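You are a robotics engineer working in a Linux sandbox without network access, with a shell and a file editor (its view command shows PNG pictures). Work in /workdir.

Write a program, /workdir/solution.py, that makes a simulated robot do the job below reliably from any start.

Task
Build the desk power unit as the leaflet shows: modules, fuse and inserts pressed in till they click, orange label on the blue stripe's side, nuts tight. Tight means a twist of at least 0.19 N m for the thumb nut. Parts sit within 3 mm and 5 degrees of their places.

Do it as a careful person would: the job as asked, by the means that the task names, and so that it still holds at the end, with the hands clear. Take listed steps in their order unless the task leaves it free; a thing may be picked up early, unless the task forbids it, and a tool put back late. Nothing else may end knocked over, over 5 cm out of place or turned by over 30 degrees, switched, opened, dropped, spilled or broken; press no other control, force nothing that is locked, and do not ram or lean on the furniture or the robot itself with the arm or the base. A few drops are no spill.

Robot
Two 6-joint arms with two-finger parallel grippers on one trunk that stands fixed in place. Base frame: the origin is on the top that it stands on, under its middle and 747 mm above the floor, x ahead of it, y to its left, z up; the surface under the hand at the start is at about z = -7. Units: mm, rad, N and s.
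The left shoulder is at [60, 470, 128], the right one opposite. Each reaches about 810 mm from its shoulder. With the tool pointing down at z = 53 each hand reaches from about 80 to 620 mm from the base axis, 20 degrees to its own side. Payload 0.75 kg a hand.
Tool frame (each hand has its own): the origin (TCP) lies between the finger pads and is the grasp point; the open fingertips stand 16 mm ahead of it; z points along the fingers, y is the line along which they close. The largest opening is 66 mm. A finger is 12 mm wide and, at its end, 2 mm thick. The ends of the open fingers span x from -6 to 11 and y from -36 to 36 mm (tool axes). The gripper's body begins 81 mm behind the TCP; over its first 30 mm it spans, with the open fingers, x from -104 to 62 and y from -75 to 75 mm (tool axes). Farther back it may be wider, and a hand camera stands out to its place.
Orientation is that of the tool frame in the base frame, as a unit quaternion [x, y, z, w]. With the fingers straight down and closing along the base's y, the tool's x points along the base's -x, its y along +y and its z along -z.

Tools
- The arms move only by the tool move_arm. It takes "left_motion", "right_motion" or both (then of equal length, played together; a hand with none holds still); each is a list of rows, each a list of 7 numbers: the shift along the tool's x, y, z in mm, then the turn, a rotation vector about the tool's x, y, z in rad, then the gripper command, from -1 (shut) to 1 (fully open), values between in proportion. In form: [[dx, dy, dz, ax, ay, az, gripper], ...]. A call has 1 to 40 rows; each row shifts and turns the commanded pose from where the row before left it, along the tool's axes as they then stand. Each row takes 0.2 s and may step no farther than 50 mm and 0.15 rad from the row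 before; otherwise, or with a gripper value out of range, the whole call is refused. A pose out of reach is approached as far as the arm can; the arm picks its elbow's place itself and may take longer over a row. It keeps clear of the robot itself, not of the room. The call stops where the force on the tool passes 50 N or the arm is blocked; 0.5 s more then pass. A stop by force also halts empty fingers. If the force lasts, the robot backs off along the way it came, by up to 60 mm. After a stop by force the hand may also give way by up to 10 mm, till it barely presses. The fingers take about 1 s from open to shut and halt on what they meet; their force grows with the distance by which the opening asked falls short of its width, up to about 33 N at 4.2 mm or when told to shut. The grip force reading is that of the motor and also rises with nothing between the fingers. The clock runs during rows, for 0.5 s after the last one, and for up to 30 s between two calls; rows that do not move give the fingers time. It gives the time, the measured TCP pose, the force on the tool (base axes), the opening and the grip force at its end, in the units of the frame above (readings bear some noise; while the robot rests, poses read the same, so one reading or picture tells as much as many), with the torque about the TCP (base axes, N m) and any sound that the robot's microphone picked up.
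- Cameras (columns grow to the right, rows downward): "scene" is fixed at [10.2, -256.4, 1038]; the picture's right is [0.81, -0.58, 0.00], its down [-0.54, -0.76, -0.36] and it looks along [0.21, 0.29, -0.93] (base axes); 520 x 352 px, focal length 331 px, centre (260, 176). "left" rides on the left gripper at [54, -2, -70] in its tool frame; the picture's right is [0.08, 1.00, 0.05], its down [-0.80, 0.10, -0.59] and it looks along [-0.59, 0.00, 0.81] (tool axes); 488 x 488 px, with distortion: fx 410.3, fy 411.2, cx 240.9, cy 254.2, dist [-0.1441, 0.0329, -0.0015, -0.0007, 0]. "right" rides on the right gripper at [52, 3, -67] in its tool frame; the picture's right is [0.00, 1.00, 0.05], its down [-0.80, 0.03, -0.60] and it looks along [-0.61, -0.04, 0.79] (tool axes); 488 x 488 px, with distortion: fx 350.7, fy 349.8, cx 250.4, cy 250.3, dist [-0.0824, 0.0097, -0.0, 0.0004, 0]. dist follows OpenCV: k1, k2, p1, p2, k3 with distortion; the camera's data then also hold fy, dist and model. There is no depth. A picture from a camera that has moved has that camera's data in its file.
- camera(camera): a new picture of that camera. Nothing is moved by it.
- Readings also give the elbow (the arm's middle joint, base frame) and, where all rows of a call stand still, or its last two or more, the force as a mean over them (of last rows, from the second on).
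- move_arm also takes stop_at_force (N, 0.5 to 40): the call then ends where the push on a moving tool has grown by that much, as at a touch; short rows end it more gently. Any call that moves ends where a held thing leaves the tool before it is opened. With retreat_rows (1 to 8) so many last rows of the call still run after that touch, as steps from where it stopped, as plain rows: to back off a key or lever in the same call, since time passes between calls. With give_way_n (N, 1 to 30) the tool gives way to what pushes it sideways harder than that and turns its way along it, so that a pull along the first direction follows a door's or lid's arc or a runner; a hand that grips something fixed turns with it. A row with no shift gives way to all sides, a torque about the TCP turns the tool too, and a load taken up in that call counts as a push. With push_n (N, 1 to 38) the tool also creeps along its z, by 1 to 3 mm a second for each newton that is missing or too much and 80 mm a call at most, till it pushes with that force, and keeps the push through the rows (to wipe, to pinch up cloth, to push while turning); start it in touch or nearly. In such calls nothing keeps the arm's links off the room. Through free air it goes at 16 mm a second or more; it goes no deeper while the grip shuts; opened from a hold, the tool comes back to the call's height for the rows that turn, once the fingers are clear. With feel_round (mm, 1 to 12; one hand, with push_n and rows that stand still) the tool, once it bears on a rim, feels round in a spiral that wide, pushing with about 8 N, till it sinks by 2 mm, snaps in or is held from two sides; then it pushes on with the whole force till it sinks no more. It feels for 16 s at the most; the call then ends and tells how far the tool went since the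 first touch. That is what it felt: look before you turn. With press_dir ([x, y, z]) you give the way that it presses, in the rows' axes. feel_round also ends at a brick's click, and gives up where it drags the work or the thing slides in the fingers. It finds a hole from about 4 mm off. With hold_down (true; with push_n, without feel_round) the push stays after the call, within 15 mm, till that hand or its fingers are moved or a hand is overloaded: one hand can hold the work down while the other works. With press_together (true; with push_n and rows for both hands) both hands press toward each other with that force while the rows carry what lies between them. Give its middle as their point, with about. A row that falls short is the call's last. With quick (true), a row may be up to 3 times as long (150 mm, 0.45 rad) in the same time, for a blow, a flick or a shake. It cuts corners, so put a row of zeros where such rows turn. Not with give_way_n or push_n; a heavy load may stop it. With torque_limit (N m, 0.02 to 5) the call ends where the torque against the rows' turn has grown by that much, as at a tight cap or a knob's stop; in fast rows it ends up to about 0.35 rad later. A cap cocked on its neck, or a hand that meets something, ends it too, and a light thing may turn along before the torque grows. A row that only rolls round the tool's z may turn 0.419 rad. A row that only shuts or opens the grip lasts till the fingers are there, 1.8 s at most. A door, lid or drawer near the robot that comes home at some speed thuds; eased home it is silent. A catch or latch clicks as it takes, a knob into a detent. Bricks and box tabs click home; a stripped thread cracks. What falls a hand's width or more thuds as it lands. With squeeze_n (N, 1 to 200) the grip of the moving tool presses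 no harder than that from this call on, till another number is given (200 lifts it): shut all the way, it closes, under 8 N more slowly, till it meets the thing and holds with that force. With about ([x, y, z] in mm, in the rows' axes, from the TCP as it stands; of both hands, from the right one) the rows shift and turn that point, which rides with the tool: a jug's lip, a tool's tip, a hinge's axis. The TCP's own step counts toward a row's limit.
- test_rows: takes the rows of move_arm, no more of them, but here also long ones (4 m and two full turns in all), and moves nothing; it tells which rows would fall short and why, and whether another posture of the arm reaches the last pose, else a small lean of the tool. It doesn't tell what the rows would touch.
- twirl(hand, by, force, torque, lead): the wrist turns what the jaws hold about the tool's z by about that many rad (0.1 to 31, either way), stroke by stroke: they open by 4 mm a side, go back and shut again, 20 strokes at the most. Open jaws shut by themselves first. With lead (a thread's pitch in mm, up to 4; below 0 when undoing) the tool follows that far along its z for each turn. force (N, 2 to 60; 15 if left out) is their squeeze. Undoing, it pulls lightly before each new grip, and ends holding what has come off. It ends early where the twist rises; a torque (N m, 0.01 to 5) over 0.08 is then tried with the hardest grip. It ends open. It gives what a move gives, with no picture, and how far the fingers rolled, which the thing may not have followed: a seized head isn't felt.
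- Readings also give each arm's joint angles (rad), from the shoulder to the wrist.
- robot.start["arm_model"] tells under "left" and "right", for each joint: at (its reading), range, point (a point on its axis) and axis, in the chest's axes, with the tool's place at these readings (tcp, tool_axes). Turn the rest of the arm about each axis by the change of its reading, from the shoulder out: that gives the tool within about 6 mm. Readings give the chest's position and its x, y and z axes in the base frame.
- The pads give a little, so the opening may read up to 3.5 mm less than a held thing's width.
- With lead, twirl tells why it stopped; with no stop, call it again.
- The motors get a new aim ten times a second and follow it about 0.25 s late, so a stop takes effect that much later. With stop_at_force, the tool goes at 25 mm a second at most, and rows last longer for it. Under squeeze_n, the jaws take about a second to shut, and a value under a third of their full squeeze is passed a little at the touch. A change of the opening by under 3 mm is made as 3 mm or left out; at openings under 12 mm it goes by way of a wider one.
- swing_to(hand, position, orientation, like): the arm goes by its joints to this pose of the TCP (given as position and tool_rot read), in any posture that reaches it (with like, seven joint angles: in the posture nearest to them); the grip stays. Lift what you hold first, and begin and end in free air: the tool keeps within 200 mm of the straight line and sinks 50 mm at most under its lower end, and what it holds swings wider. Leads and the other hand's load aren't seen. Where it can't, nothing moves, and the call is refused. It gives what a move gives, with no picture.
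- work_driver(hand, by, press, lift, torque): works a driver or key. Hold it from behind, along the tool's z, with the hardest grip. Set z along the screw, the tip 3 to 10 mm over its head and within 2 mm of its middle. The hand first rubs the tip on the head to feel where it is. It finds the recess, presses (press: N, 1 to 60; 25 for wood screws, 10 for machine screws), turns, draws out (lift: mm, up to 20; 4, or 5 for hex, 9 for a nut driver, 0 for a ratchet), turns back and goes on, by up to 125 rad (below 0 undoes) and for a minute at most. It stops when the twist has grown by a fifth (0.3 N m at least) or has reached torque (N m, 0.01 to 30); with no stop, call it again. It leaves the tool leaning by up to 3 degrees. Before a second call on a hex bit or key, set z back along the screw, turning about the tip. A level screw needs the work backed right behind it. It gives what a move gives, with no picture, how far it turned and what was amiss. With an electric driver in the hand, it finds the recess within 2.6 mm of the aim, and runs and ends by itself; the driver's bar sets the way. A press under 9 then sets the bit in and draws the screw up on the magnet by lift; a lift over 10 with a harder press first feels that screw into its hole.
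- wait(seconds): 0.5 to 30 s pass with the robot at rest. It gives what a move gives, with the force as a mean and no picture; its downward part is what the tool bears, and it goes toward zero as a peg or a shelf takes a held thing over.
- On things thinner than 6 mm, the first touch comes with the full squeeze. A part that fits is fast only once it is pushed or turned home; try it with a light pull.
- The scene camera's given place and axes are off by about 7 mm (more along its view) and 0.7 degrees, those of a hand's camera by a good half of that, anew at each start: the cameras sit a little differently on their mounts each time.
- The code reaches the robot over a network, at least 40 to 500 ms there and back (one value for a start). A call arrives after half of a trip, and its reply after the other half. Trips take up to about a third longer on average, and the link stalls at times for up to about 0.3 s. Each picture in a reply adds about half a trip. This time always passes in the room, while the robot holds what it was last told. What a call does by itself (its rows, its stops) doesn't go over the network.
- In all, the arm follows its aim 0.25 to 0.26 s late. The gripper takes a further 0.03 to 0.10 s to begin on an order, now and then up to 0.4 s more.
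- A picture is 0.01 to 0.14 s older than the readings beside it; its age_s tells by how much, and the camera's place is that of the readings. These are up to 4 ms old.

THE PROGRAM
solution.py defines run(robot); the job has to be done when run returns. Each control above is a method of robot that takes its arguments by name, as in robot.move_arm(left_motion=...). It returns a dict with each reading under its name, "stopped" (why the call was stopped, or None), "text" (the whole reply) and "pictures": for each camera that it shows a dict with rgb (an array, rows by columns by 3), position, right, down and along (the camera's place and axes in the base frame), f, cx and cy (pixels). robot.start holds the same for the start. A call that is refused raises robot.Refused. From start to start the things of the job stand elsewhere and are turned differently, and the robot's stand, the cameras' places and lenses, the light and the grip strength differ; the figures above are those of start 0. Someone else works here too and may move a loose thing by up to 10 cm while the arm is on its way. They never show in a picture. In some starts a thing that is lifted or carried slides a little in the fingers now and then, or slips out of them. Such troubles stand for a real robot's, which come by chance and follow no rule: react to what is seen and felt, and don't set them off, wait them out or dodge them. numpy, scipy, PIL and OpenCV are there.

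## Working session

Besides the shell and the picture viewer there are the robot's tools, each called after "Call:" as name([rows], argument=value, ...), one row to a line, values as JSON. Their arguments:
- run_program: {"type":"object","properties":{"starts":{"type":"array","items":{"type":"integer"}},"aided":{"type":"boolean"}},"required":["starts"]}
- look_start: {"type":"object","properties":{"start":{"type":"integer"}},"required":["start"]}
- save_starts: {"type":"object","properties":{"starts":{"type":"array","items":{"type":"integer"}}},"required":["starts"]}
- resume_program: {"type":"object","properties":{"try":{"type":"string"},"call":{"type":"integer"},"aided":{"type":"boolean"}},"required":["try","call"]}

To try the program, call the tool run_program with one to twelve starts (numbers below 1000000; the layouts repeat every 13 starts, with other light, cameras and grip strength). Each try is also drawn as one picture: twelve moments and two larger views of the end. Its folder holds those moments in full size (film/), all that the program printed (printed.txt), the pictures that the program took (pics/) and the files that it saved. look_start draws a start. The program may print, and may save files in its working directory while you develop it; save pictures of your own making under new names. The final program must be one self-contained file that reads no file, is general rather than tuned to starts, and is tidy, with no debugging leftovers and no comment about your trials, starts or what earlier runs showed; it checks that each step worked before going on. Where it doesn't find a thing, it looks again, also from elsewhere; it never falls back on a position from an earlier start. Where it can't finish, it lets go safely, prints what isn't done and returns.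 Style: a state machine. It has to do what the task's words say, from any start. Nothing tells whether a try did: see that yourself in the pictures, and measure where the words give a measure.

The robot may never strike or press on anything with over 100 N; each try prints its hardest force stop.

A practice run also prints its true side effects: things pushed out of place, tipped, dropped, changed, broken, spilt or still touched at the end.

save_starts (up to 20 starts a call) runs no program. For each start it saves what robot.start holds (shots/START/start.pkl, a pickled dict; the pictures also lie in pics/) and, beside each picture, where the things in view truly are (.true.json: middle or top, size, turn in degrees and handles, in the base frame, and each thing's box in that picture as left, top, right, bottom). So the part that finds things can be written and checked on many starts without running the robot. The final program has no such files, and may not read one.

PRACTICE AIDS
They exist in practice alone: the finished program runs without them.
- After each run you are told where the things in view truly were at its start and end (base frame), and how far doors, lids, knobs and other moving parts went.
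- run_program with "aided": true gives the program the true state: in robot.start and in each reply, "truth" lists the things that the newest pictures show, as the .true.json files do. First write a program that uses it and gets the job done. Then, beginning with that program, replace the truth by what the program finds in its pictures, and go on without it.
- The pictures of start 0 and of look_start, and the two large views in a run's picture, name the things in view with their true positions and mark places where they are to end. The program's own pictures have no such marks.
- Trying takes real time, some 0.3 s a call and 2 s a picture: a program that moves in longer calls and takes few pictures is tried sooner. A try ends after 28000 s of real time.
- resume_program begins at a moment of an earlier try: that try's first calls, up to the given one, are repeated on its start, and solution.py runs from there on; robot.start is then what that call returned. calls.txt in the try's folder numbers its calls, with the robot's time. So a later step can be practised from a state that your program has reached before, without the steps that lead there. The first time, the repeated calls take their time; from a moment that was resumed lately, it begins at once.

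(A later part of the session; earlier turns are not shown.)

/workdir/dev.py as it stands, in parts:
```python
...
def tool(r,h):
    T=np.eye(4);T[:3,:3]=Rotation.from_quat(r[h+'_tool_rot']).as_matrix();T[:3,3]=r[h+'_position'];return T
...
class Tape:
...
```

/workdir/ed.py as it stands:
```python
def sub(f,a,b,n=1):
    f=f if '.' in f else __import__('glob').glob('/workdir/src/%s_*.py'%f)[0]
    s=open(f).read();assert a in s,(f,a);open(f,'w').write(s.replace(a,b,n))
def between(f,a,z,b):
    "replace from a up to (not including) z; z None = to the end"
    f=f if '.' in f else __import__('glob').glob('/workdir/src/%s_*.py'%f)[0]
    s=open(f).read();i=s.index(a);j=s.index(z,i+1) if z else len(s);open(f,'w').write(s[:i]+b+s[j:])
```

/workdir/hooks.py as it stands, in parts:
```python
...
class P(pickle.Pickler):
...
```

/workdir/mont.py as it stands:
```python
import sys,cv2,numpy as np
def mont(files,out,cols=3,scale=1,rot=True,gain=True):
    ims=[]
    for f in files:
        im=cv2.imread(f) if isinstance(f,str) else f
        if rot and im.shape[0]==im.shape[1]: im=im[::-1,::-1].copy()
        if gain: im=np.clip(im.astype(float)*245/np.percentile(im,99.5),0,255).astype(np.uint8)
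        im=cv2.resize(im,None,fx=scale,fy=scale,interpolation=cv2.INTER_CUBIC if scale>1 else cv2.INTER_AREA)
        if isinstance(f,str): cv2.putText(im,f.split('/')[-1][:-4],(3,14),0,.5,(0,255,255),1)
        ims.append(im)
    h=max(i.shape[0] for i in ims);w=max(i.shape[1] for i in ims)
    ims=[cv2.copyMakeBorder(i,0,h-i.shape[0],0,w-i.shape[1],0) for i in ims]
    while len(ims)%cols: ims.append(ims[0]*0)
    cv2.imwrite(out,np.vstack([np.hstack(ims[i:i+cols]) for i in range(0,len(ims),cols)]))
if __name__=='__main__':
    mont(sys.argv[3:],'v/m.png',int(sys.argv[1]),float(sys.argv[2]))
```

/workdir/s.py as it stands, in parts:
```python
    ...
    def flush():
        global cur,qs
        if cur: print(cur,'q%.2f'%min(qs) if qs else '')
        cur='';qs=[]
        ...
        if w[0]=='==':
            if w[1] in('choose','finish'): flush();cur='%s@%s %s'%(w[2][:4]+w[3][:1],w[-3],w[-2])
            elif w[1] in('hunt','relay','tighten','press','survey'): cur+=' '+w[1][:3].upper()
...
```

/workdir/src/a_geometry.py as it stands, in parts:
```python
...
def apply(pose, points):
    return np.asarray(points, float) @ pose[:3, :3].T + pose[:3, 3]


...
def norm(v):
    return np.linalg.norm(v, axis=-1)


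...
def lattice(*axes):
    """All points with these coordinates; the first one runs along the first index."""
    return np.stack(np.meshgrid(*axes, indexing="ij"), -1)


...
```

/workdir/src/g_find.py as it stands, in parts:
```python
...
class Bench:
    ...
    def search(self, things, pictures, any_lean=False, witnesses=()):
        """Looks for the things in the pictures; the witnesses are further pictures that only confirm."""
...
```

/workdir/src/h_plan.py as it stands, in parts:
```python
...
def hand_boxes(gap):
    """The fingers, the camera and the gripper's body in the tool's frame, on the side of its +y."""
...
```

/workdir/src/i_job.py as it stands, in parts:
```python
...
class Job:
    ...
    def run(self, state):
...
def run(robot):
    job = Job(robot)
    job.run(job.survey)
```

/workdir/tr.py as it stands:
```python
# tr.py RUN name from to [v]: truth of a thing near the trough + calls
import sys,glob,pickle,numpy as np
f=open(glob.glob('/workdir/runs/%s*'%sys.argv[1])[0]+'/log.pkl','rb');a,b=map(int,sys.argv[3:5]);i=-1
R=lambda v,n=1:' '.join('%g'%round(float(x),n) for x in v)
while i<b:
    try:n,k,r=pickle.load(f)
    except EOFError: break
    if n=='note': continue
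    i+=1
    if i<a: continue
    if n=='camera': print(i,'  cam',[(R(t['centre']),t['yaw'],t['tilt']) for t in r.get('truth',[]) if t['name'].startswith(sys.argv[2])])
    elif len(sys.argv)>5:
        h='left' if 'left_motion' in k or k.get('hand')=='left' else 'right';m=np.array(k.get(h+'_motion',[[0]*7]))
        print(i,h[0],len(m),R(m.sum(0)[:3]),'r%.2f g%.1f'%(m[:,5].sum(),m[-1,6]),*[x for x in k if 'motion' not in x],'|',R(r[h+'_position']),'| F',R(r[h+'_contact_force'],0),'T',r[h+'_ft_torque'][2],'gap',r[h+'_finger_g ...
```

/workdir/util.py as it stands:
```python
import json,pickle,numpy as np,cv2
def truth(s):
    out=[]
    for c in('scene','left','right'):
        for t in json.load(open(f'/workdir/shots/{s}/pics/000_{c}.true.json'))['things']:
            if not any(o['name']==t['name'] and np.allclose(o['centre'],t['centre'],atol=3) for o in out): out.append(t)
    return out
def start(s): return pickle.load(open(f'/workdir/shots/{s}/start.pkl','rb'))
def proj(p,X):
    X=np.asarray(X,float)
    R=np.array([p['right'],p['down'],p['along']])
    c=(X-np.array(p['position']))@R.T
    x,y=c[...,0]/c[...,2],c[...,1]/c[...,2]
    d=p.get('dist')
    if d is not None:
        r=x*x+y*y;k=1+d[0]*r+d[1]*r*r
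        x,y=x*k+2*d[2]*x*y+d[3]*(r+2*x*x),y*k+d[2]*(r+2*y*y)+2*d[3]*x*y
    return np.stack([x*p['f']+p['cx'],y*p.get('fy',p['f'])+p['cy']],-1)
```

Call:
run_program(starts=[40,42,43,44,45,46,47,48,49,50], aided=true)

```text
start 40: the program ran to its end; ended at 1813 s after 1000 calls; force stops 0; side effects: none; picture: runs/026_start40/film.png
truly, at the start (base frame, mm): socket trough middle [427.0, 7.0, 28.0], turned -99.0 degrees; cover frame middle [216.0, 0.0, 1.0], turned -119.0 degrees; switch module middle [465.0, -270.0, 19.0], turned 165.0 degrees; fuse module middle [441.0, 230.0, 17.0], turned -78.0 degrees; socket module middle [267.0, -435.0, 17.0], turned -131.0 degrees; socket module middle [300.0, 440.0, 17.0], turned -33.0 degrees; data module middle [343.0, 343.0, 17.0], turned 153.0 degrees; charger module middle [323.0, 272.0, 17.0], turned -155.0 degrees; fuse carrier middle [76.0, 247.0, 4.0], turned 6.0 degrees; network insert middle [177.0, -227.0, 4.0], turned -117.0 degrees; network insert middle [187.0, -352.0, 4.0], turned -103.0 degrees; thumb nut middle [148.0, -331.0, 2.0], turned -19.0 degrees; thumb nut middle [585.0, -292.0, 2.0], turned -132.0 degrees; parts holder middle [387.0, -292.0, 3.0], turned -88.0 degrees; leaflet middle [596.0, -23.0, 118.0], turned -97.0 degrees
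truly, at the end (base frame, mm): socket trough middle [432.0, 14.0, 28.0], turned -102.0 degrees; cover frame middle [431.0, 9.0, 42.0], turned -102.0 degrees; switch module middle [456.0, 126.0, 29.0], turned -102.0 degrees; fuse module middle [446.0, 79.0, 28.0], turned 78.0 degrees; socket module middle [426.0, -14.0, 28.0], turned 78.0 degrees; socket module middle [436.0, 33.0, 28.0], turned 78.0 degrees; data module middle [416.0, -61.0, 28.0], turned -102.0 degrees; charger module middle [406.0, -107.0, 28.0], turned -102.0 degrees; fuse carrier middle [446.0, 79.0, 46.0], turned -101.0 degrees; network insert middle [421.0, -50.0, 47.0], turned -102.0 degrees; network insert middle [417.0, -72.0, 47.0], turned -102.0 degrees; thumb nut middle [397.0, -149.0, 56.0], turned -45.0 degrees; thumb nut middle [465.0, 168.0, 56.0], turned -115.0 degrees; parts holder middle [387.0, -292.0, 3.0], turned -88.0 degrees
Setback: the left hand did not get where it was sent.
Setback: the fuse carrier sits badly in the fingers.
Setback: the fuse carrier sits badly in the fingers.

start 42: the program ran to its end; ended at 1600 s after 815 calls; force stops 0; side effects: none; picture: runs/026_start42/film.png
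truly, at the start (base frame, mm): socket trough middle [361.0, -25.0, 27.0], turned -105.0 degrees; cover frame middle [156.0, 6.0, 0.0], turned -107.0 degrees; switch module middle [354.0, 237.0, 17.0], turned 137.0 degrees; fuse module middle [516.0, 251.0, 16.0], turned -67.0 degrees; socket module middle [172.0, -244.0, 16.0], turned 78.0 degrees; socket module middle [253.0, -332.0, 16.0], turned -50.0 degrees; data module middle [424.0, 302.0, 16.0], turned 67.0 degrees; charger module middle [419.0, 399.0, 16.0], turned 28.0 degrees; fuse carrier middle [421.0, -193.0, 3.0], turned 148.0 degrees; network insert middle [203.0, 219.0, 2.0], turned -45.0 degrees; network insert middle [370.0, -251.0, 2.0], turned 122.0 degrees; thumb nut middle [442.0, 0.0, 1.0], turned 119.0 degrees; thumb nut middle [199.0, -412.0, 1.0], turned -56.0 degrees; leaflet middle [589.0, -17.0, 126.0], turned -95.0 degrees; parts holder middle [342.0, -378.0, 16.0], turned -110.0 degrees; two-way radio middle [641.0, 436.0, 22.0], turned 52.0 degrees
truly, at the end (base frame, mm): socket trough middle [357.0, -24.0, 27.0], turned -107.0 degrees; cover frame middle [356.0, -27.0, 40.0], turned -107.0 degrees; switch module middle [390.0, 83.0, 28.0], turned -107.0 degrees; fuse module middle [376.0, 38.0, 26.0], turned -107.0 degrees; socket module middle [363.0, -6.0, 26.0], turned -107.0 degrees; socket module middle [349.0, -50.0, 26.0], turned -108.0 degrees; data module middle [335.0, -94.0, 26.0], turned -108.0 degrees; charger module middle [321.0, -139.0, 26.0], turned -108.0 degrees; fuse carrier middle [376.0, 38.0, 44.0], turned -153.0 degrees; network insert middle [335.0, -106.0, 45.0], turned -108.0 degrees; network insert middle [341.0, -85.0, 45.0], turned -108.0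 degrees; thumb nut middle [402.0, 122.0, 53.0], turned 14.0 degrees; thumb nut middle [309.0, -178.0, 53.0], turned -39.0 degrees; parts holder middle [342.0, -378.0, 16.0], turned -110.0 degrees; two-way radio middle [641.0, 436.0, 22.0], turned 52.0 degrees

start 43: the program ran to its end; ended at 1850 s after 931 calls; force stops 0; side effects: none; picture: runs/026_start43/film.png
truly, at the start (base frame, mm): socket trough middle [340.0, 14.0, 21.0], turned -92.0 degrees; cover frame middle [190.0, 61.0, -4.0], turned 88.0 degrees; switch module middle [236.0, -183.0, 13.0], turned -170.0 degrees; fuse module middle [413.0, 254.0, 11.0], turned 34.0 degrees; socket module middle [434.0, 337.0, 11.0], turned -147.0 degrees; socket module middle [184.0, -339.0, 11.0], turned -63.0 degrees; data module middle [104.0, 298.0, 11.0], turned -140.0 degrees; charger module middle [235.0, 306.0, 11.0], turned 53.0 degrees; fuse carrier middle [483.0, -266.0, -2.0], turned 24.0 degrees; network insert middle [288.0, -403.0, -1.0], turned 131.0 degrees; network insert middle [299.0, -319.0, -1.0], turned -7.0 degrees; thumb nut middle [342.0, 486.0, -3.0], turned -161.0 degrees; thumb nut middle [353.0, -477.0, -3.0], turned -20.0 degrees; leaflet middle [542.0, 20.0, 116.0], turned -100.0 degrees; parts holder middle [386.0, -369.0, -2.0], turned -56.0 degrees
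truly, at the end (base frame, mm): socket trough middle [325.0, 29.0, 21.0], turned -95.0 degrees; cover frame middle [325.0, 24.0, 34.0], turned -95.0 degrees; switch module middle [335.0, 133.0, 22.0], turned -95.0 degrees; fuse module middle [331.0, 90.0, 20.0], turned -95.0 degrees; socket module middle [327.0, 47.0, 20.0], turned -95.0 degrees; socket module middle [323.0, 3.0, 20.0], turned -95.0 degrees; data module middle [319.0, -40.0, 20.0], turned -95.0 degrees; charger module middle [315.0, -83.0, 20.0], turned 85.0 degrees; fuse carrier middle [331.0, 90.0, 37.0], turned -108.0 degrees; network insert middle [321.0, -50.0, 38.0], turned -96.0 degrees; network insert middle [323.0, -30.0, 38.0], turned -95.0 degrees; thumb nut middle [338.0, 171.0, 46.0], turned 77.0 degrees; thumb nut middle [312.0, -121.0, 46.0], turned 15.0 degrees; parts holder middle [386.0, -369.0, -2.0], turned -56.0 degrees; two-way radio middle [603.0, 549.0, 84.0], turned -105.0 degrees
Setback: the right hand did not get where it was sent.
Setback: the right hand did not get where it was sent.

start 44: the program ran to its end; ended at 2589 s after 1119 calls; force stops 0; side effects: none; picture: runs/026_start44/film.png
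truly, at the start (base frame, mm): socket trough middle [368.0, -6.0, 27.0], turned 91.0 degrees; cover frame middle [266.0, 139.0, 1.0], turned -89.0 degrees; switch module middle [506.0, 265.0, 18.0], turned 29.0 degrees; fuse module middle [66.0, -231.0, 16.0], turned -170.0 degrees; socket module middle [572.0, 319.0, 16.0], turned -79.0 degrees; socket module middle [250.0, -184.0, 16.0], turned 29.0 degrees; data module middle [161.0, 298.0, 16.0], turned -130.0 degrees; charger module middle [295.0, 513.0, 16.0], turned 131.0 degrees; fuse carrier middle [326.0, -260.0, 3.0], turned -98.0 degrees; network insert middle [478.0, -352.0, 3.0], turned 23.0 degrees; network insert middle [442.0, 157.0, 3.0], turned 133.0 degrees; thumb nut middle [450.0, -12.0, 2.0], turned -77.0 degrees; thumb nut middle [189.0, -223.0, 2.0], turned -162.0 degrees; parts holder middle [393.0, -342.0, 17.0], turned -83.0 degrees; leaflet middle [582.0, -16.0, 135.0], turned -91.0 degrees
truly, at the end (base frame, mm): socket trough middle [360.0, -5.0, 27.0], turned 90.0 degrees; cover frame middle [361.0, -1.0, 40.0], turned -90.0 degrees; switch module middle [360.0, -115.0, 28.0], turned 90.0 degrees; fuse module middle [360.0, -70.0, 26.0], turned 90.0 degrees; socket module middle [360.0, 22.0, 26.0], turned -90.0 degrees; socket module middle [360.0, -24.0, 26.0], turned -90.0 degrees; data module middle [360.0, 68.0, 26.0], turned 90.0 degrees; charger module middle [360.0, 114.0, 26.0], turned -90.0 degrees; fuse carrier middle [360.0, -69.0, 44.0], turned -95.0 degrees; network insert middle [357.0, 79.0, 45.0], turned 90.0 degrees; network insert middle [357.0, 58.0, 45.0], turned 91.0 degrees; thumb nut middle [360.0, -156.0, 53.0], turned 69.0 degrees; thumb nut middle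 [378.0, 151.0, 53.0], turned 28.0 degrees; parts holder middle [393.0, -342.0, 17.0], turned -83.0 degrees; two-way radio middle [628.0, 525.0, 13.0], turned -22.0 degrees
Setback: the thumb nut does not show where it should.
Setback: the thumb nut does not show in its seat.
Setback: the thumb nut is nowhere to be seen.
Setback: the right hand did not get where it was sent.
Setback: the right hand did not get where it was sent.
Not done: the thumb nut is not built in.

start 45: the program ran to its end; ended at 1621 s after 815 calls; force stops 1, the hardest at 50 N; side effects: none; picture: runs/026_start45/film.png
truly, at the start (base frame, mm): socket trough middle [369.0, 24.0, 23.0], turned -82.0 degrees; cover frame middle [193.0, -66.0, -2.0], turned 134.0 degrees; switch module middle [209.0, -287.0, 14.0], turned -102.0 degrees; fuse module middle [432.0, 171.0, 12.0], turned 12.0 degrees; socket module middle [214.0, -390.0, 12.0], turned 59.0 degrees; data module middle [337.0, 324.0, 12.0], turned 118.0 degrees; charger module middle [263.0, 358.0, 12.0], turned -9.0 degrees; fuse carrier middle [523.0, -284.0, 0.0], turned -108.0 degrees; network insert middle [644.0, -211.0, 0.0], turned 5.0 degrees; network insert middle [335.0, -384.0, 0.0], turned -166.0 degrees; thumb nut middle [401.0, 449.0, -1.0], turned 67.0 degrees; thumb nut middle [317.0, -233.0, -1.0], turned 29.0 degrees; parts holder middle [443.0, -267.0, 0.0], turned -93.0 degrees; leaflet middle [601.0, 63.0, 134.0], turned -85.0 degrees
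truly, at the end (base frame, mm): socket trough middle [363.0, 23.0, 23.0], turned -83.0 degrees; cover frame middle [364.0, 19.0, 36.0], turned -83.0 degrees; switch module middle [350.0, 127.0, 24.0], turned -83.0 degrees; fuse module middle [356.0, 84.0, 22.0], turned 97.0 degrees; socket module middle [361.0, 40.0, 22.0], turned -83.0 degrees; socket module middle [366.0, -3.0, 22.0], turned -83.0 degrees; data module middle [371.0, -47.0, 22.0], turned -83.0 degrees; charger module middle [377.0, -90.0, 22.0], turned 97.0 degrees; fuse carrier middle [356.0, 84.0, 40.0], turned -85.0 degrees; network insert middle [375.0, -56.0, 40.0], turned -83.0 degrees; network insert middle [373.0, -36.0, 40.0], turned -83.0 degrees; thumb nut middle [346.0, 166.0, 48.0], turned -47.0 degrees; thumb nut middle [381.0, -129.0, 48.0], turned 167.0 degrees; parts holder middle [443.0, -267.0, 0.0], turned -93.0 degrees; two-way radio middle [632.0, 497.0, 23.0], turned 83.0 degrees
Setback: the right hand did not get where it was sent.

start 46: the program ran to its end; ended at 1486 s after 772 calls; force stops 0; side effects: none; picture: runs/026_start46/film.png
truly, at the start (base frame, mm): socket trough middle [354.0, -49.0, 26.0], turned -95.0 degrees; cover frame middle [265.0, -2.0, -1.0], turned -102.0 degrees; switch module middle [546.0, 375.0, 16.0], turned 59.0 degrees; fuse module middle [456.0, 213.0, 15.0], turned 2.0 degrees; socket module middle [185.0, 151.0, 15.0], turned -50.0 degrees; socket module middle [301.0, 367.0, 15.0], turned 138.0 degrees; data module middle [112.0, -220.0, 15.0], turned -100.0 degrees; charger module middle [241.0, -345.0, 15.0], turned 75.0 degrees; fuse carrier middle [454.0, -121.0, 1.0], turned -73.0 degrees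; network insert middle [401.0, -208.0, 1.0], turned -119.0 degrees; network insert middle [173.0, -48.0, 1.0], turned 95.0 degrees; thumb nut middle [485.0, 270.0, 0.0], turned -8.0 degrees; thumb nut middle [413.0, -286.0, 0.0], turned -13.0 degrees; parts holder middle [351.0, -373.0, 1.0], turned -116.0 degrees; leaflet middle [616.0, 52.0, 136.0], turned -96.0 degrees
truly, at the end (base frame, mm): socket trough middle [341.0, -51.0, 26.0], turned -97.0 degrees; cover frame middle [342.0, -55.0, 39.0], turned -97.0 degrees; switch module middle [355.0, 61.0, 27.0], turned -97.0 degrees; fuse module middle [349.0, 14.0, 25.0], turned -97.0 degrees; socket module middle [344.0, -32.0, 25.0], turned 83.0 degrees; socket module middle [338.0, -79.0, 25.0], turned -97.0 degrees; data module middle [332.0, -125.0, 25.0], turned -97.0 degrees; charger module middle [327.0, -171.0, 25.0], turned -97.0 degrees; fuse carrier middle [349.0, 14.0, 43.0], turned 52.0 degrees; network insert middle [337.0, -114.0, 44.0], turned -96.0 degrees; network insert middle [334.0, -136.0, 44.0], turned -97.0 degrees; thumb nut middle [360.0, 102.0, 53.0], turned -51.0 degrees; thumb nut middle [322.0, -213.0, 53.0], turned 118.0 degrees; parts holder middle [351.0, -373.0, 1.0], turned -116.0 degrees; two-way radio middle [626.0, 414.0, 21.0], turned 109.0 degrees

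start 47: the program ran to its end; ended at 1880 s after 846 calls; force stops 0; side effects: none; picture: runs/026_start47/film.png
truly, at the start (base frame, mm): socket trough middle [319.0, 35.0, 21.0], turned 90.0 degrees; cover frame middle [165.0, 48.0, -4.0], turned 88.0 degrees; switch module middle [167.0, 276.0, 12.0], turned 100.0 degrees; fuse module middle [395.0, 349.0, 11.0], turned 141.0 degrees; socket module middle [179.0, -182.0, 11.0], turned -166.0 degrees; socket module middle [452.0, 279.0, 11.0], turned 72.0 degrees; data module middle [433.0, 174.0, 11.0], turned -33.0 degrees; charger module middle [254.0, -220.0, 11.0], turned -7.0 degrees; fuse carrier middle [384.0, -152.0, -2.0], turned -124.0 degrees; network insert middle [407.0, -105.0, -2.0], turned -87.0 degrees; network insert middle [460.0, -291.0, -2.0], turned 17.0 degrees; thumb nut middle [302.0, 319.0, -3.0], turned 59.0 degrees; thumb nut middle [130.0, -319.0, -3.0], turned -131.0 degrees; leaflet middle [582.0, -33.0, 131.0], turned -93.0 degrees; parts holder middle [378.0, -350.0, -2.0], turned -88.0 degrees
truly, at the end (base frame, mm): socket trough middle [313.0, 45.0, 21.0], turned 91.0 degrees; cover frame middle [313.0, 50.0, 34.0], turned 91.0 degrees; switch module middle [314.0, -60.0, 22.0], turned 91.0 degrees; fuse module middle [313.0, -16.0, 20.0], turned -89.0 degrees; socket module middle [313.0, 28.0, 20.0], turned -89.0 degrees; socket module middle [312.0, 71.0, 20.0], turned -89.0 degrees; data module middle [312.0, 115.0, 20.0], turned 91.0 degrees; charger module middle [311.0, 159.0, 20.0], turned -89.0 degrees; fuse carrier middle [313.0, -16.0, 37.0], turned -47.0 degrees; network insert middle [309.0, 105.0, 38.0], turned 91.0 degrees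; network insert middle [309.0, 125.0, 38.0], turned 91.0 degrees; thumb nut middle [311.0, 198.0, 46.0], turned -162.0 degrees; thumb nut middle [315.0, -99.0, 46.0], turned 51.0 degrees; parts holder middle [378.0, -350.0, -2.0], turned -88.0 degrees; two-way radio middle [672.0, 411.0, 20.0], turned 93.0 degrees

start 48: the program ran to its end; ended at 1644 s after 804 calls; force stops 0; side effects: none; picture: runs/026_start48/film.png
truly, at the start (base frame, mm): socket trough middle [368.0, -6.0, 29.0], turned -94.0 degrees; cover frame middle [192.0, 7.0, 1.0], turned 87.0 degrees; switch module middle [275.0, 287.0, 20.0], turned 89.0 degrees; fuse module middle [425.0, 298.0, 18.0], turned 84.0 degrees; socket module middle [435.0, 378.0, 18.0], turned -157.0 degrees; socket module middle [445.0, -189.0, 18.0], turned 162.0 degrees; data module middle [494.0, -283.0, 18.0], turned 177.0 degrees; charger module middle [316.0, 413.0, 18.0], turned 114.0 degrees; fuse carrier middle [461.0, -24.0, 3.0], turned 128.0 degrees; network insert middle [159.0, -336.0, 4.0], turned -35.0 degrees; network insert middle [428.0, -261.0, 4.0], turned 151.0 degrees; thumb nut middle [521.0, 292.0, 2.0], turned -61.0 degrees; thumb nut middle [270.0, -339.0, 2.0], turned 93.0 degrees; parts holder middle [407.0, -350.0, 3.0], turned -72.0 degrees; leaflet middle [618.0, -14.0, 138.0], turned -92.0 degrees
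truly, at the end (base frame, mm): socket trough middle [381.0, 20.0, 29.0], turned -97.0 degrees; cover frame middle [381.0, 14.0, 44.0], turned -97.0 degrees; switch module middle [394.0, 136.0, 30.0], turned -97.0 degrees; fuse module middle [389.0, 88.0, 28.0], turned -97.0 degrees; socket module middle [377.0, -9.0, 28.0], turned -97.0 degrees; socket module middle [383.0, 39.0, 28.0], turned -97.0 degrees; data module middle [371.0, -58.0, 28.0], turned -97.0 degrees; charger module middle [366.0, -106.0, 28.0], turned 83.0 degrees; fuse carrier middle [389.0, 88.0, 48.0], turned -169.0 degrees; network insert middle [373.0, -70.0, 48.0], turned -97.0 degrees; network insert middle [376.0, -47.0, 48.0], turned -97.0 degrees; thumb nut middle [400.0, 179.0, 57.0], turned 46.0 degrees; thumb nut middle [361.0, -150.0, 57.0], turned 74.0 degrees; parts holder middle [407.0, -350.0, 3.0], turned -72.0 degrees

start 49: the program ran to its end; ended at 1348 s after 758 calls; force stops 0; side effects: none; picture: runs/026_start49/film.png
truly, at the start (base frame, mm): socket trough middle [350.0, 30.0, 23.0], turned -93.0 degrees; cover frame middle [247.0, 4.0, -4.0], turned -97.0 degrees; switch module middle [496.0, 365.0, 13.0], turned -151.0 degrees; fuse module middle [461.0, 25.0, 12.0], turned 61.0 degrees; socket module middle [152.0, -254.0, 12.0], turned -34.0 degrees; socket module middle [461.0, 285.0, 12.0], turned -170.0 degrees; data module middle [292.0, -262.0, 12.0], turned 144.0 degrees; charger module middle [217.0, 304.0, 12.0], turned 82.0 degrees; fuse carrier middle [369.0, -199.0, -1.0], turned -73.0 degrees; network insert middle [321.0, -212.0, -1.0], turned -9.0 degrees; network insert middle [88.0, -64.0, -1.0], turned 62.0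 degrees; thumb nut middle [429.0, 367.0, -3.0], turned -120.0 degrees; thumb nut middle [533.0, -250.0, -3.0], turned -12.0 degrees; parts holder middle [394.0, -342.0, -2.0], turned -94.0 degrees; leaflet middle [629.0, 13.0, 116.0], turned -95.0 degrees
truly, at the end (base frame, mm): socket trough middle [340.0, 27.0, 23.0], turned -95.0 degrees; cover frame middle [340.0, 22.0, 36.0], turned 85.0 degrees; switch module middle [349.0, 137.0, 23.0], turned -95.0 degrees; fuse module middle [345.0, 91.0, 22.0], turned -95.0 degrees; socket module middle [338.0, 0.0, 22.0], turned 85.0 degrees; socket module middle [342.0, 45.0, 22.0], turned 85.0 degrees; data module middle [334.0, -46.0, 22.0], turned -95.0 degrees; charger module middle [330.0, -92.0, 22.0], turned -95.0 degrees; fuse carrier middle [345.0, 91.0, 40.0], turned -163.0 degrees; network insert middle [338.0, -35.0, 40.0], turned -95.0 degrees; network insert middle [336.0, -57.0, 40.0], turned -95.0 degrees; thumb nut middle [352.0, 177.0, 49.0], turned 130.0 degrees; thumb nut middle [327.0, -132.0, 49.0], turned -17.0 degrees; parts holder middle [394.0, -342.0, -2.0], turned -94.0 degrees; two-way radio middle [643.0, 442.0, 78.0], turned -62.0 degrees

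start 50: the program ran to its end; ended at 1768 s after 952 calls; force stops 1, the hardest at 51 N; side effects: none; picture: runs/026_start50/film.png
truly, at the start (base frame, mm): socket trough middle [367.0, -63.0, 32.0], turned -96.0 degrees; cover frame middle [183.0, -51.0, 4.0], turned -88.0 degrees; switch module middle [219.0, -389.0, 22.0], turned 9.0 degrees; fuse module middle [252.0, 192.0, 20.0], turned -175.0 degrees; socket module middle [354.0, 300.0, 20.0], turned 121.0 degrees; socket module middle [283.0, 15.0, 20.0], turned 35.0 degrees; data module middle [554.0, 227.0, 20.0], turned 118.0 degrees; charger module middle [202.0, -527.0, 20.0], turned 85.0 degrees; fuse carrier middle [270.0, -312.0, 5.0], turned -157.0 degrees; network insert middle [430.0, -356.0, 6.0], turned -17.0 degrees; network insert middle [421.0, -169.0, 6.0], turned 55.0 degrees; thumb nut middle [460.0, 5.0, 5.0], turned 77.0 degrees; thumb nut middle [448.0, -275.0, 5.0], turned 52.0 degrees; parts holder middle [337.0, -421.0, 6.0], turned -74.0 degrees; leaflet middle [615.0, -91.0, 140.0], turned -93.0 degrees
truly, at the end (base frame, mm): socket trough middle [357.0, -60.0, 32.0], turned -100.0 degrees; cover frame middle [357.0, -64.0, 46.0], turned -100.0 degrees; switch module middle [378.0, 56.0, 33.0], turned -100.0 degrees; fuse module middle [369.0, 8.0, 31.0], turned -100.0 degrees; socket module middle [352.0, -89.0, 31.0], turned -100.0 degrees; socket module middle [361.0, -41.0, 31.0], turned -100.0 degrees; data module middle [343.0, -137.0, 31.0], turned -100.0 degrees; charger module middle [335.0, -185.0, 31.0], turned 80.0 degrees; fuse carrier middle [369.0, 8.0, 50.0], turned -74.0 degrees; network insert middle [345.0, -149.0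, 51.0], turned -100.0 degrees; network insert middle [349.0, -126.0, 51.0], turned -101.0 degrees; thumb nut middle [386.0, 99.0, 60.0], turned -145.0 degrees; thumb nut middle [327.0, -228.0, 60.0], turned -30.0 degrees; parts holder middle [337.0, -421.0, 6.0], turned -74.0 degrees; two-way radio middle [646.0, 404.0, 87.0], turned -23.0 degrees
Setback: the right hand did not get where it was sent.
Setback: the right hand did not get where it was sent.
Setback: the right hand did not get where it was sent.
Setback: the right hand did not get where it was sent.
Setback: the right hand did not get where it was sent.
Setback: the right hand did not get where it was sent.
Setback: the right hand did not get where it was sent.
Setback: the right hand did not get where it was sent.
```

```bash
cd /workdir; cp -r src old/src_v2; python s.py 026_start4[0-4] | cut -c1-230
```

```text
##### 026_start40
 SUR 
switm@43 t64 r0/5.2 REL l0/2.0 d28 f1 c1 PRE snap c-0 q0.70
fusem@108 t202 l-0/2.0 d24 i3 i3 c1 PRE snap c0 q0.55
sockm@159 t284 l15/2.7 d28 f1 c1 PRE snap c-0 q0.70
sockm@208 t368 r15/2.7 d30 f1 c-0 PRE snap c-1 q0.67
datam@259 t467 l0/5.0 REL r0/2.0 d26 i1 c1 PRE snap c-0 q0.68
charm@318 t569 l0/5.0 REL r0/2.0 d28 f1 c2 PRE snap c0 q0.70
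netwi@379 t674 r-4/11.1 REL r-40/7.8 d15 f-1 c1 PRE snap c-0 q0.56
netwi@436 t779 r-40/12.4 d16 f-0 c1 PRE snap c0 q0.64
fusec@480 t854 l-46/8.6 l-46/6.8 d19 f15 i23 d14 i18
    !!the left hand did not get where it was sent l-46/6.8 BAD#553fus
    !!the fuse carrier sits badly in the fingers BAD#556fus l-46/8.8 l-46/10.7 BAD#573fus
    !!the fuse carrier sits badly in the fingers BAD#576fus l-46/12.6 l45/17.9 REL l-46/8.6 d15 i13 i7 c5 PRE snap c1 q0.38
covef@646 t1209 l15/2.7 d20 i4 i1 c0 q0.71
thumn@690 t1274 r15/5.7 REL l0/2.0 d9 i6 c6 TIG c1 q0.52
thumn@856 t1549 r30/4.9 d13 f5 c5 TIG c-0 q0.55
call9@996 t1805 
call9@996 t1805 
END left 0 cpu 167
##### 026_start42
 SUR 
switm@43 t73 l0/2.0 d24 i1 c1 PRE snap c0 q0.61
fusem@93 t187 l0/2.4 d24 i1 c0 PRE snap c-0 q0.57
sockm@140 t269 r15/2.8 d25 i1 c1 PRE snap c0 q0.62
sockm@179 t343 r15/2.8 d25 i2 c1 PRE snap c-0 q0.68
datam@229 t430 l30/4.9 d22 i4 i3 c1 PRE snap c-0 q0.77
charm@285 t537 l0/5.0 REL r0/2.0 d23 i3 c1 PRE snap c0 q0.70
netwi@352 t667 r4/12.2 REL r-40/9.2 d13 i3 c1 PRE snap c0 q0.67
netwi@408 t773 l5/12.1 REL r-40/9.0 d14 i3 c1 PRE snap c-0 q0.66
fusec@474 t901 r1/11.7 REL r-46/8.6 d20 f13 i12 i7 c5 PRE snap c1 q0.49
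covef@546 t1060 r0/2.0 d19 i1 c0 q0.63
thumn@589 t1136 l15/7.1 d12 f5 c4 TIG c1 q0.55
thumn@700 t1357 r15/2.7 d9 i8 c5 TIG c1 q0.47
call8@811 t1591 
call8@811 t1591 
END left 0 cpu 115
##### 026_start43
 SUR 
switm@43 t75 r30/4.9 d24 i2 c1 PRE snap c-0 q0.69
fusem@95 t204 l-0/2.0 d24 i2 c1 PRE snap c0 q0.52
sockm@145 t296 l-0/2.0 d24 i1 c1 PRE snap c0 q0.65
sockm@192 t377 r30/5.2 [200   ["right hand out of reach, approached as far as the arm can: r]
    !!the right hand did not get where it was sent r30/7.2 [209   ["right hand out of reach, approached as far as the arm can: r]
    !!the right hand did not get where it was sent r30/7.9 REL r0/2.0 d21 i3 c1 PRE snap c-0 q0.62
datam@277 t538 l30/7.9 REL r0/2.0 d27 f1 c1 PRE snap c-0 q0.69
charm@336 t655 l30/4.9 d25 i2 c1 PRE snap c0 q0.76
netwi@390 t762 r4/10.9 REL r-40/7.8 d10 i3 c1 PRE snap c0 q0.71
netwi@443 t861 r-40/9.3 d15 f2 c0 PRE snap c-0 q0.67
fusec@492 t960 r-0/12.6 r-1/13.4 REL r-46/8.6 d16 f10 i9 i9 c6 PRE snap c1 q0.65
covef@564 t1111 l-0/2.0 d26 f2 i1 c1 q0.70
thumn@610 t1197 l0/2.0 d14 f7 c6 TIG [715  7 : the held thing left the tool] [745  19 : the held thing left the tool] c1 q0.54
thumn@766 t1512 r0/2.0 d12 f6 c7 TIG c-0 q0.53
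call9@927 t1841 
call9@927 t1841 
END left 0 cpu 130
##### 026_start44
 SUR 
switm@43 t72 l15/5.7 REL r0/2.0 d24 i2 c1 PRE snap c0 q0.73
fusem@110 t225 r30/4.9 d23 i2 c1 PRE snap c0 q0.61
sockm@147 t289 r0/2.0 d25 i1 c1 PRE snap c0 q0.55
sockm@191 t370 l0/2.0 d28 f1 c1 PRE snap c0 q0.66
datam@231 t446 l30/5.2 d27 f1 c1 PRE snap c0 q0.75
charm@275 t527 l0/2.8 d24 i1 c0 PRE snap c-1 q0.70
netwi@318 t604 l-4/15.4 REL l-40/7.8 d17 f2 c2 PRE snap c1 q0.60
netwi@378 t725 r-10/11.3 REL l-40/8.0 d12 i5 c1 PRE snap c-0 q0.68
fusec@448 t870 r-45/9.8 d19 f11 i4 c6 PRE snap c1 q0.64
covef@499 t966 l0/3.4 d26 f1 c1 q0.70
thumn@541 t1057 r15/3.6 d8 c7 TIG c1 q0.51
thumn@702 t1361 r0/5.0 REL l0/2.0 d13 BAD#743thu
    !!the thumb nut does not show where it should l0/2.0 d13 f0 BAD#777thu BAD#779thu
    !!the thumb nut does not show in its seat HUN r-0/5.0 BAD#790thu HUN BAD#795thu BAD#835thu
    !!the thumb nut is nowhere to be seen HUN BAD#862thu l1/14.9 HUN r-0/5.0 BAD#875thu HUN r16/14.2
    !!the right hand did not get where it was sent r-31/16.5 HUN r-0/12.1 HUN r-0/5.0 HUN r-1/12.3 HUN r-0/5.0 BAD#952thu HUN r-16/13.5 BAD#960thu HUN r0/5.0 r-0/27.6 HUN l-1/25.9 HUN l1/13.0 HUN r0/5.0 HUN r1/28.3 r-15/13.0 BAD#1
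    !!the right hand did not get where it was sent q0.36
thumn@1115 t2582 
END left 1 cpu 379
```

```bash
cd /workdir && python - <<'E'
from ed import *
sub('s.py',"if w[1] in('choose','finish'): flush();","if w[1] in('choose','finish') and w[2]!='call': flush();")
sub('s.py',"if cur: print(","if cur and (len(sys.argv)>2 or re.search(r'BAD|HUN|!!|\\[| d.* d|PRE.*PRE|TIG.*TIG|REL.*REL',cur) or qs and min(qs)<.45): print(")
E
python s.py '026_start4[5-9]' | cut -c1-230; python s.py 026_start50 | cut -c1-200; grep -h "out of reach" runs/026*/out.txt | cut -c1-330 | head -8; grep -B3 -A3 "passed its limit" runs/026*/out.txt | cut -c1-150
```

```text
##### 026_start45
charm@296 t568 l30/4.9 d30 f28 d24 i3 c2 PRE snap c1 q0.74
netwi@424 t828 r-5/10.9 r4/15.8 r12/17.3 [436  7 : the force on the tool passed its limit at 50 N ]
    !!the right hand did not get where it was sent r-42/19.0 d16 f16 d15 f-0 c1 PRE snap c-0 q0.49
END left 0 cpu 162
##### 026_start46
covef@472 t881 r-0/5.1 d25 f25 d24 f0 c1 q0.74
END left 0 cpu 111
##### 026_start47
netwi@364 t812 l-40/11.7 BAD#369net l-41/11.7 BAD#372net HUN l-40/8.3 d18 snap f1 c0 q0.69
covef@537 t1215 l0/2.0 d25 f20 i2 c1 q0.44
END left 0 cpu 130
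##### 026_start48
netwi@310 t623 r-43/9.5 d18 f13 i13 i12 d18 f10 i10 i9 d18 f4 c1 PRE snap c-0 q0.69
netwi@387 t783 r-41/8.1 [393   ["right hand out of reach, approached as far as the arm can: r] d16 f16 d17 f10 i7 i1 c1 PRE snap c-0 q0.68
END left 0 cpu 122
##### 026_start49
END left 0 cpu 102
##### 026_start50
charm@297 t545 r-0/2.9 [301   ["right hand out of reach, approached as far as the arm can: r]
    !!the right hand did not get where it was sent r15/3.8 [307   ["right hand out of reach, approached as far as the arm can: r]
    !!the right hand did not get where it was sent r-0/5.0 [313   ["right hand out of reach, approached as far as the arm can: r]
    !!the right hand did not get where it was sent r15/5.7 [319   ["right hand out of reach, approached as far as the arm can: r]
    !!the right hand did not get where it was sent r0/6.9 [325   ["right hand out of reach, approached as far as the arm can: r]
    !!the right hand did not get where it was sent r15/7.7 [331   ["right hand out of reach, approached as far as the arm can: r]
    !!the right hand did not get where it was sent r0/8.9 [337   ["right hand out of reach, approached as far as the arm can: r]
    !!the right hand did not get where it was sent r15/9.7 [343   ["right hand out of reach, approached as far as the arm can: r]
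    !!the right hand did not get where it was sent r-0/10.0 REL r0/2.0 d28 f2 c3 PRE snap c0 q0.62
fusec@525 t976 r-0/11.7 r1/12.1 REL r-46/8.6 d15 i7 i6 c5 PRE [596  7 : the force on the tool passed its limit at 51 N ] c6 PRE snap c1 q0.46
END left 0 cpu 138
   ! 200   ["right hand out of reach, approached as far as the arm can: row 2 (row 2: the arm would meet the robot's body; short by 4.0 mm and 0.0 rad)"]
   ! 209   ["right hand out of reach, approached as far as the arm can: row 2 (row 2: the arm would meet the robot's body; short by 4.0 mm and 0.0 rad)"]
   ! 393   ["right hand out of reach, approached as far as the arm can: row 3 (row 3: the arm would meet the robot's body; short by 4.0 mm and 0.0 rad)"]
   ! 301   ["right hand out of reach, approached as far as the arm can: row 3 (row 3: the arm would meet the robot's body; short by 15.0 mm and 0.0 rad)"]
   ! 307   ["right hand out of reach, approached as far as the arm can: row 4 (row 4: the arm would meet the robot's body; short by 21.0 mm and 0.07 rad)"]
   ! 313   ["right hand out of reach, approached as far as the arm can: row 3 (row 3: the arm would meet the robot's body; short by 4.0 mm and 0.0 rad)"]
   ! 319   ["right hand out of reach, approached as far as the arm can: row 4 (row 4: the arm would meet the robot's body; short by 19.0 mm and 0.07 rad)"]
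   ! 325   ["right hand out of reach, approached as far as the arm can: row 3 (row 3: the arm would meet the robot's body; short by 7.0 mm and 0.0 rad)"]
runs/026_start45/out.txt-   #431 network i q0.78 c1.00 x0.7 n61  
runs/026_start45/out.txt-== pick network insert call 431 t850 cpu112
runs/026_start45/out.txt-   #433 network i q0.79 c1.00 x1.6 n63 {0: 16.7, 90: 12.4, 180: 16.4, 270: 12.5} 
runs/026_start45/out.txt:   ! 436 stopped in row 7 (right hand): the force on the tool passed its limit at 50 N (the readings are from after the stop)
runs/026_start45/out.txt-TROUBLE the right hand did not get where it was sent
runs/026_start45/out.txt-== recover network insert call 436 t862 cpu112
runs/026_start45/out.txt-   id | socket trough | 1.01@355,40 y-81 l0 {0: 71.4, 180: 58.2} | 0.75
--
runs/026_start50/out.txt-  push [-1.9 -2.3 19.5] False None
runs/026_start50/out.txt-  push [ 1.7  4.5 25.3] False None
runs/026_start50/out.txt-  push [-2.5 -0.1 28.9] False None
runs/026_start50/out.txt:   ! 596 stopped in row 7 (right hand): the force on the tool passed its limit at 51 N (the readings are from after the stop)
runs/026_start50/out.txt:  push [4.4 6.  5.7] False stopped in row 7 (right hand): the force on the tool passed its limit at 51 N (the readings are fr
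runs/026_start50/out.txt-== check fuse carrier call 597 t1115 cpu95
runs/026_start50/out.txt-   #600 socket tr q0.81 c0.98 x0.7 n617  
runs/026_start50/out.txt-   #600 fuse carr q0.81 c1.00 x1.5 n26  
```

```bash
cd /workdir && cat > tw.py <<'E'
import sys,glob
for d in sorted(glob.glob('/workdir/runs/%s*'%sys.argv[1])):
    o=''
    for l in open(d+'/out.txt'):
        w=l.split()
        if l.startswith('== tighten'): o+='\n'+d[-3:]+':'
        elif w and w[0]=='gripped': o+=' h%.0f'%float(w[2][1:])
        elif w and w[0]=='twist': o+=',%d'%round(100*(float(w[1])-float(w[2])))
        elif 'left the tool' in l: o+='(LEFT)'
    print(o.strip())
E
python tw.py 026; python tr.py 026_start43 thumb 706 720 v | cut -c1-150
```

```text
t40: h6 h6 h5 h4 h3 h2 h2 h1,15,10,15,13,16,19,21,17,25,27,28,27,25,33 h1 h1,26,29,27,32,33,34,39
t40: h5 h4 h4 h3 h1 h0 h-1 h-1,17,20,23,22,25,27,21,26,28,30,37,28,39
t42: h5 h4 h3 h3 h2 h1 h1,5,12,13,17,24,20,32,33,40
t42: h6 h5 h4 h3 h2 h1 h-0,28,32,41
t43: h8 h7 h6 h5 h5 h4 h3 h2(LEFT) h0,22,28,29,14,14,15,6,14,4,-2,12,9,30,33 h2(LEFT) h1,-7,-3,9,19,21,16,30,40
t43: h6 h5 h4 h3 h2 h1 h0 h-0,-7,5,14,16,26,23,24,23,24,25,28,25,36,31 h-1 h-1,24,24,24,18,21,17,13,6,2,0,2,9,17,27
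t44: h6 h5 h4 h3 h2 h1 h0 h1,10,10,15,13,17,17,22,30,22,25,22,25,29,31 h0 h1,23,25,29,33,34,36,36,33,32,28,29,26,25,18
t45: h7 h6 h5 h4 h3 h2 h1 h1,30,38,46
t45: h6 h5 h4 h3 h2 h1 h0 h0,19,23,22,23,25,32,30,33,37,41
t46: h6 h5 h4 h4 h3 h2 h1 h1,25,38
t46: h7 h6 h5 h4 h3 h2 h1 h1,30,35,41
t47: h6 h5 h4 h3 h2 h2 h0,24,23,28,38,40
t47: h4 h4 h3 h2 h1 h1 h1,24,23,21,23,24,26,23,24,24,25,27,30,32,34 h-0 h0,16,30,32,33,28,36,32,44
t48: h7 h7 h6 h5 h4 h3 h2 h1,2,9,11,16,22,28,33,41
t48: h6 h7 h6 h4 h4 h2 h-0 h0,28,37,45
t49: h7 h6 h5 h5 h4 h3 h2 h1,30,36,44
t49: h6 h7 h4 h3 h2 h1 h0 h-0,21,29,30,35,33,31,36,37,39
t50: h7 h6 h6 h5 h4 h3 h2 h1 h1,12,14,15,16,20,20,19,25,18,30,28,31,27,28 h1 h1,32,33,41
t50: h7 h6 h6 h5 h4 h3 h2 h1 h-1,16,25,23,35,32,37,34,38
706 l 1 0 -0 0 r0.00 g-1.0 squeeze_n | 347 174.9 64.6 | F 4 -2 1 T 0.01 gap 22.8  
707 l 20 0 0 0 r5.78 g-1.0 torque_limit | 346.7 173.2 64.8 | F 4 -5 0 T -0.01 gap 22.1  
708 l 1 0 -0 -0 r0.00 g0.1 | 347.2 173.7 64.8 | F 4 -4 -1 T 0.04 gap 36.2  
709 l 15 0 0 0 r-5.85 g0.1 | 346.7 174.5 64.4 | F 5 -4 -1 T -0.06 gap 36.2  
710 l 1 0 0 0 r0.05 g0.1 | 346.5 174.5 64.4 | F -1 -0 -1 T 0.02 gap 36.2  
711   cam [('341 168 46', 108.0, 0), ('353 -477 -3', -20.0, 0)]
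712 l 5 -3.8 3 0.8 r0.01 g0.1 | 342.5 175.8 62 | F 7 -7 -2 T -0.06 gap 36.2  
713 l 7 -0.5 0.6 -1.9 r-0.00 g0.1 | 342.5 175.9 63 | F 5 -6 -3 T -0.02 gap 36.2  
714 l 1 -0 0 0 r-0.00 g-1.0 squeeze_n | 342.1 175.9 63.9 | F 4 -4 -1 T 0.01 gap 23.8  
715 l 20 0 0 0 r5.78 g-1.0 torque_limit | 336.6 170.8 65.7 | F -2 2 -1 T 0.03 gap 0.0 : the held thing left the tool; the comman 
716 l 1 0 0 0 r-0.00 g0.1 | 336.2 170.4 65.7 | F -0 -0 -1 T 0.01 gap 36.0  
717 l 1 0 0 0 r-0.05 g0.1 | 336.3 170.6 65.7 | F 3 -2 1 T 0.02 gap 36.0  
718 l 1 0 0 0 r0.05 g0.1 | 336.9 170.2 65.8 | F 2 -3 2 T -0.04 gap 36.0  
719   cam [('350 169 46', 100.0, 0), ('353 -477 -3', -20.0, 0)]
720 l 6 -19.3 3.5 3.6 r0.01 g0.1 | 351.5 178.4 61.4 | F -7 5 -0 T 0.09 gap 36.0  
```

```bash
cd /workdir && python - <<'E'
from dev import *
for run,cs in(('026_start43',(200,209)),('026_start48',(393,)),('026_start50',(301,307,313,319,325,331,337,343))):
    T=Tape(run)
    for c in cs:
        r=T.L[c][2];P=tool(r,'right');S=np.array([60,-470,0]);B=hand_boxes(r['right_finger_gap'])
        d=[]
        for b in B[3:]:
            pts=lattice(np.linspace(b[0,0],b[1,0],8),np.linspace(-b[1,1],b[1,1],12),np.linspace(b[0,2],b[1,2],8)).reshape(-1,3);w=apply(P,pts)-S;i=norm(w[:,:2]).argmin();d.append('r%d z%d'%(norm(w[i,:2]),w[i,2]))
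        print(run[-2:],c,P[:3,3].round(),'x',P[:3,0],'z',P[:3,2],np.delete(r['right_joint angles'],2),d)
r=T.L[355][2];print(r['right_position'],r['right_joint angles'])
E
python tr.py 026_start45 netw 431 438 v | cut -c1-170; ls runs/026_start45/film
```

```text
43 200 [ 194. -352.   56.] x [-0.3  0.8  0.5] z [-0.2  0.5 -0.9] [ 0.1 -0.3  2.6  0.6  1.1  0.9] ['r99 z81', 'r150 z157', 'r100 z121', 'r114 z125']
43 209 [ 195. -352.   54.] x [-0.3  0.8  0.5] z [-0.2  0.5 -0.9] [ 0.1 -0.3  2.6  0.6  1.1  1. ] ['r100 z80', 'r151 z155', 'r100 z119', 'r114 z124']
48 393 [ 141. -324.   26.] x [-0.6  0.5 -0.7] z [ 0.5 -0.4 -0.8] [ 1.7 -0.   2.6 -0.6  1.2  2.7] ['r106 z71', 'r164 z52', 'r110 z111', 'r99 z170']
50 301 [ 201. -518.  104.] x [0.1 1.  0. ] z [ 0.  0. -1.] [-0.4 -0.7  2.6  0.   1.2  1.3] ['r69 z184', 'r118 z204', 'r66 z333', 'r111 z206']
50 307 [ 203. -524.   94.] x [-0.1 -1.   0.2] z [ 0.  -0.2 -1. ] [-0.2 -0.6  2.6 -0.2  1.2 -1.6] ['r72 z168', 'r133 z197', 'r70 z318', 'r85 z189']
50 313 [ 203. -521.   98.] x [0.1 1.  0. ] z [ 0.  0. -1.] [-0.4 -0.6  2.6  0.   1.2  1.3] ['r72 z177', 'r121 z197', 'r69 z326', 'r113 z241']
50 319 [ 202. -527.   95.] x [-0.1 -1.   0.1] z [ 0.  -0.1 -1. ] [-0.2 -0.7  2.6 -0.1  1.2 -1.6] ['r71 z169', 'r134 z197', 'r69 z320', 'r83 z191']
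50 325 [ 202. -521.  100.] x [0.1 1.  0. ] z [ 0.  0. -1.] [-0.4 -0.6  2.6  0.   1.2  1.3] ['r71 z180', 'r120 z200', 'r68 z329', 'r113 z243']
50 331 [ 201. -527.   97.] x [-0.1 -1.   0.1] z [ 0.  -0.1 -1. ] [-0.2 -0.7  2.6 -0.1  1.2 -1.6] ['r71 z172', 'r134 z199', 'r69 z322', 'r83 z194']
50 337 [ 203. -522.   98.] x [0.1 1.  0. ] z [ 0.  0. -1.] [-0.4 -0.6  2.6  0.   1.2  1.3] ['r72 z178', 'r120 z198', 'r68 z327', 'r115 z200']
50 343 [ 201. -527.   98.] x [-0.1 -1.   0.1] z [ 0.  -0.1 -1. ] [-0.2 -0.7  2.6 -0.1  1.2 -1.7] ['r71 z172', 'r134 z200', 'r68 z323', 'r82 z223']
[198.6, -529.8, 49.4] [-0.442, -0.557, 0.0, 2.71, 0.033, 0.944, 2.78]
431   cam [('644 -211 0', 5.0, 85)]
432 r 7 -9.1 -11.2 76.9 r-0.01 g0.0 | 625.1 -204.3 51.5 | F -15 -8 7 T 0.36 gap 33.2  
433   cam [('644 -211 0', 5.0, 85)]
434 r 11 -5.5 3.4 18.2 r0.00 g0.0 | 626.6 -204 47.7 | F -9 -4 18 T 0.58 gap 33.2  
435 r 10 -6.7 2.6 13.7 r0.01 g0.0 | 626.2 -203.3 44.3 | F -2 -3 26 T 0.95 gap 33.2  
436 r 10 -4.2 4.5 28.4 r0.03 g0.0 | 627.7 -203.6 45.3 | F 12 6 6 T 0.29 gap 33.2 ): the force on the tool passed its limit  
437 r 8 7.6 -0 -44.2 r0.00 g0.0 | 620.5 -205.4 75.5 | F 10 5 -2 T 0.01 gap 33.2  
438 r 28 91.8 196.8 -208.6 r3.27 g0.0 | 301 -401.8 244.5 | F 5 2 3 T 0.01 gap 33.2  
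00_0s.png
01_50s.png
02_109s.png
03_176s.png
04_274s.png
05_379s.png
06_585s.png
07_764s.png
08_932s.png
09_1153s.png
10_1346s.png
11_1621s.png
```

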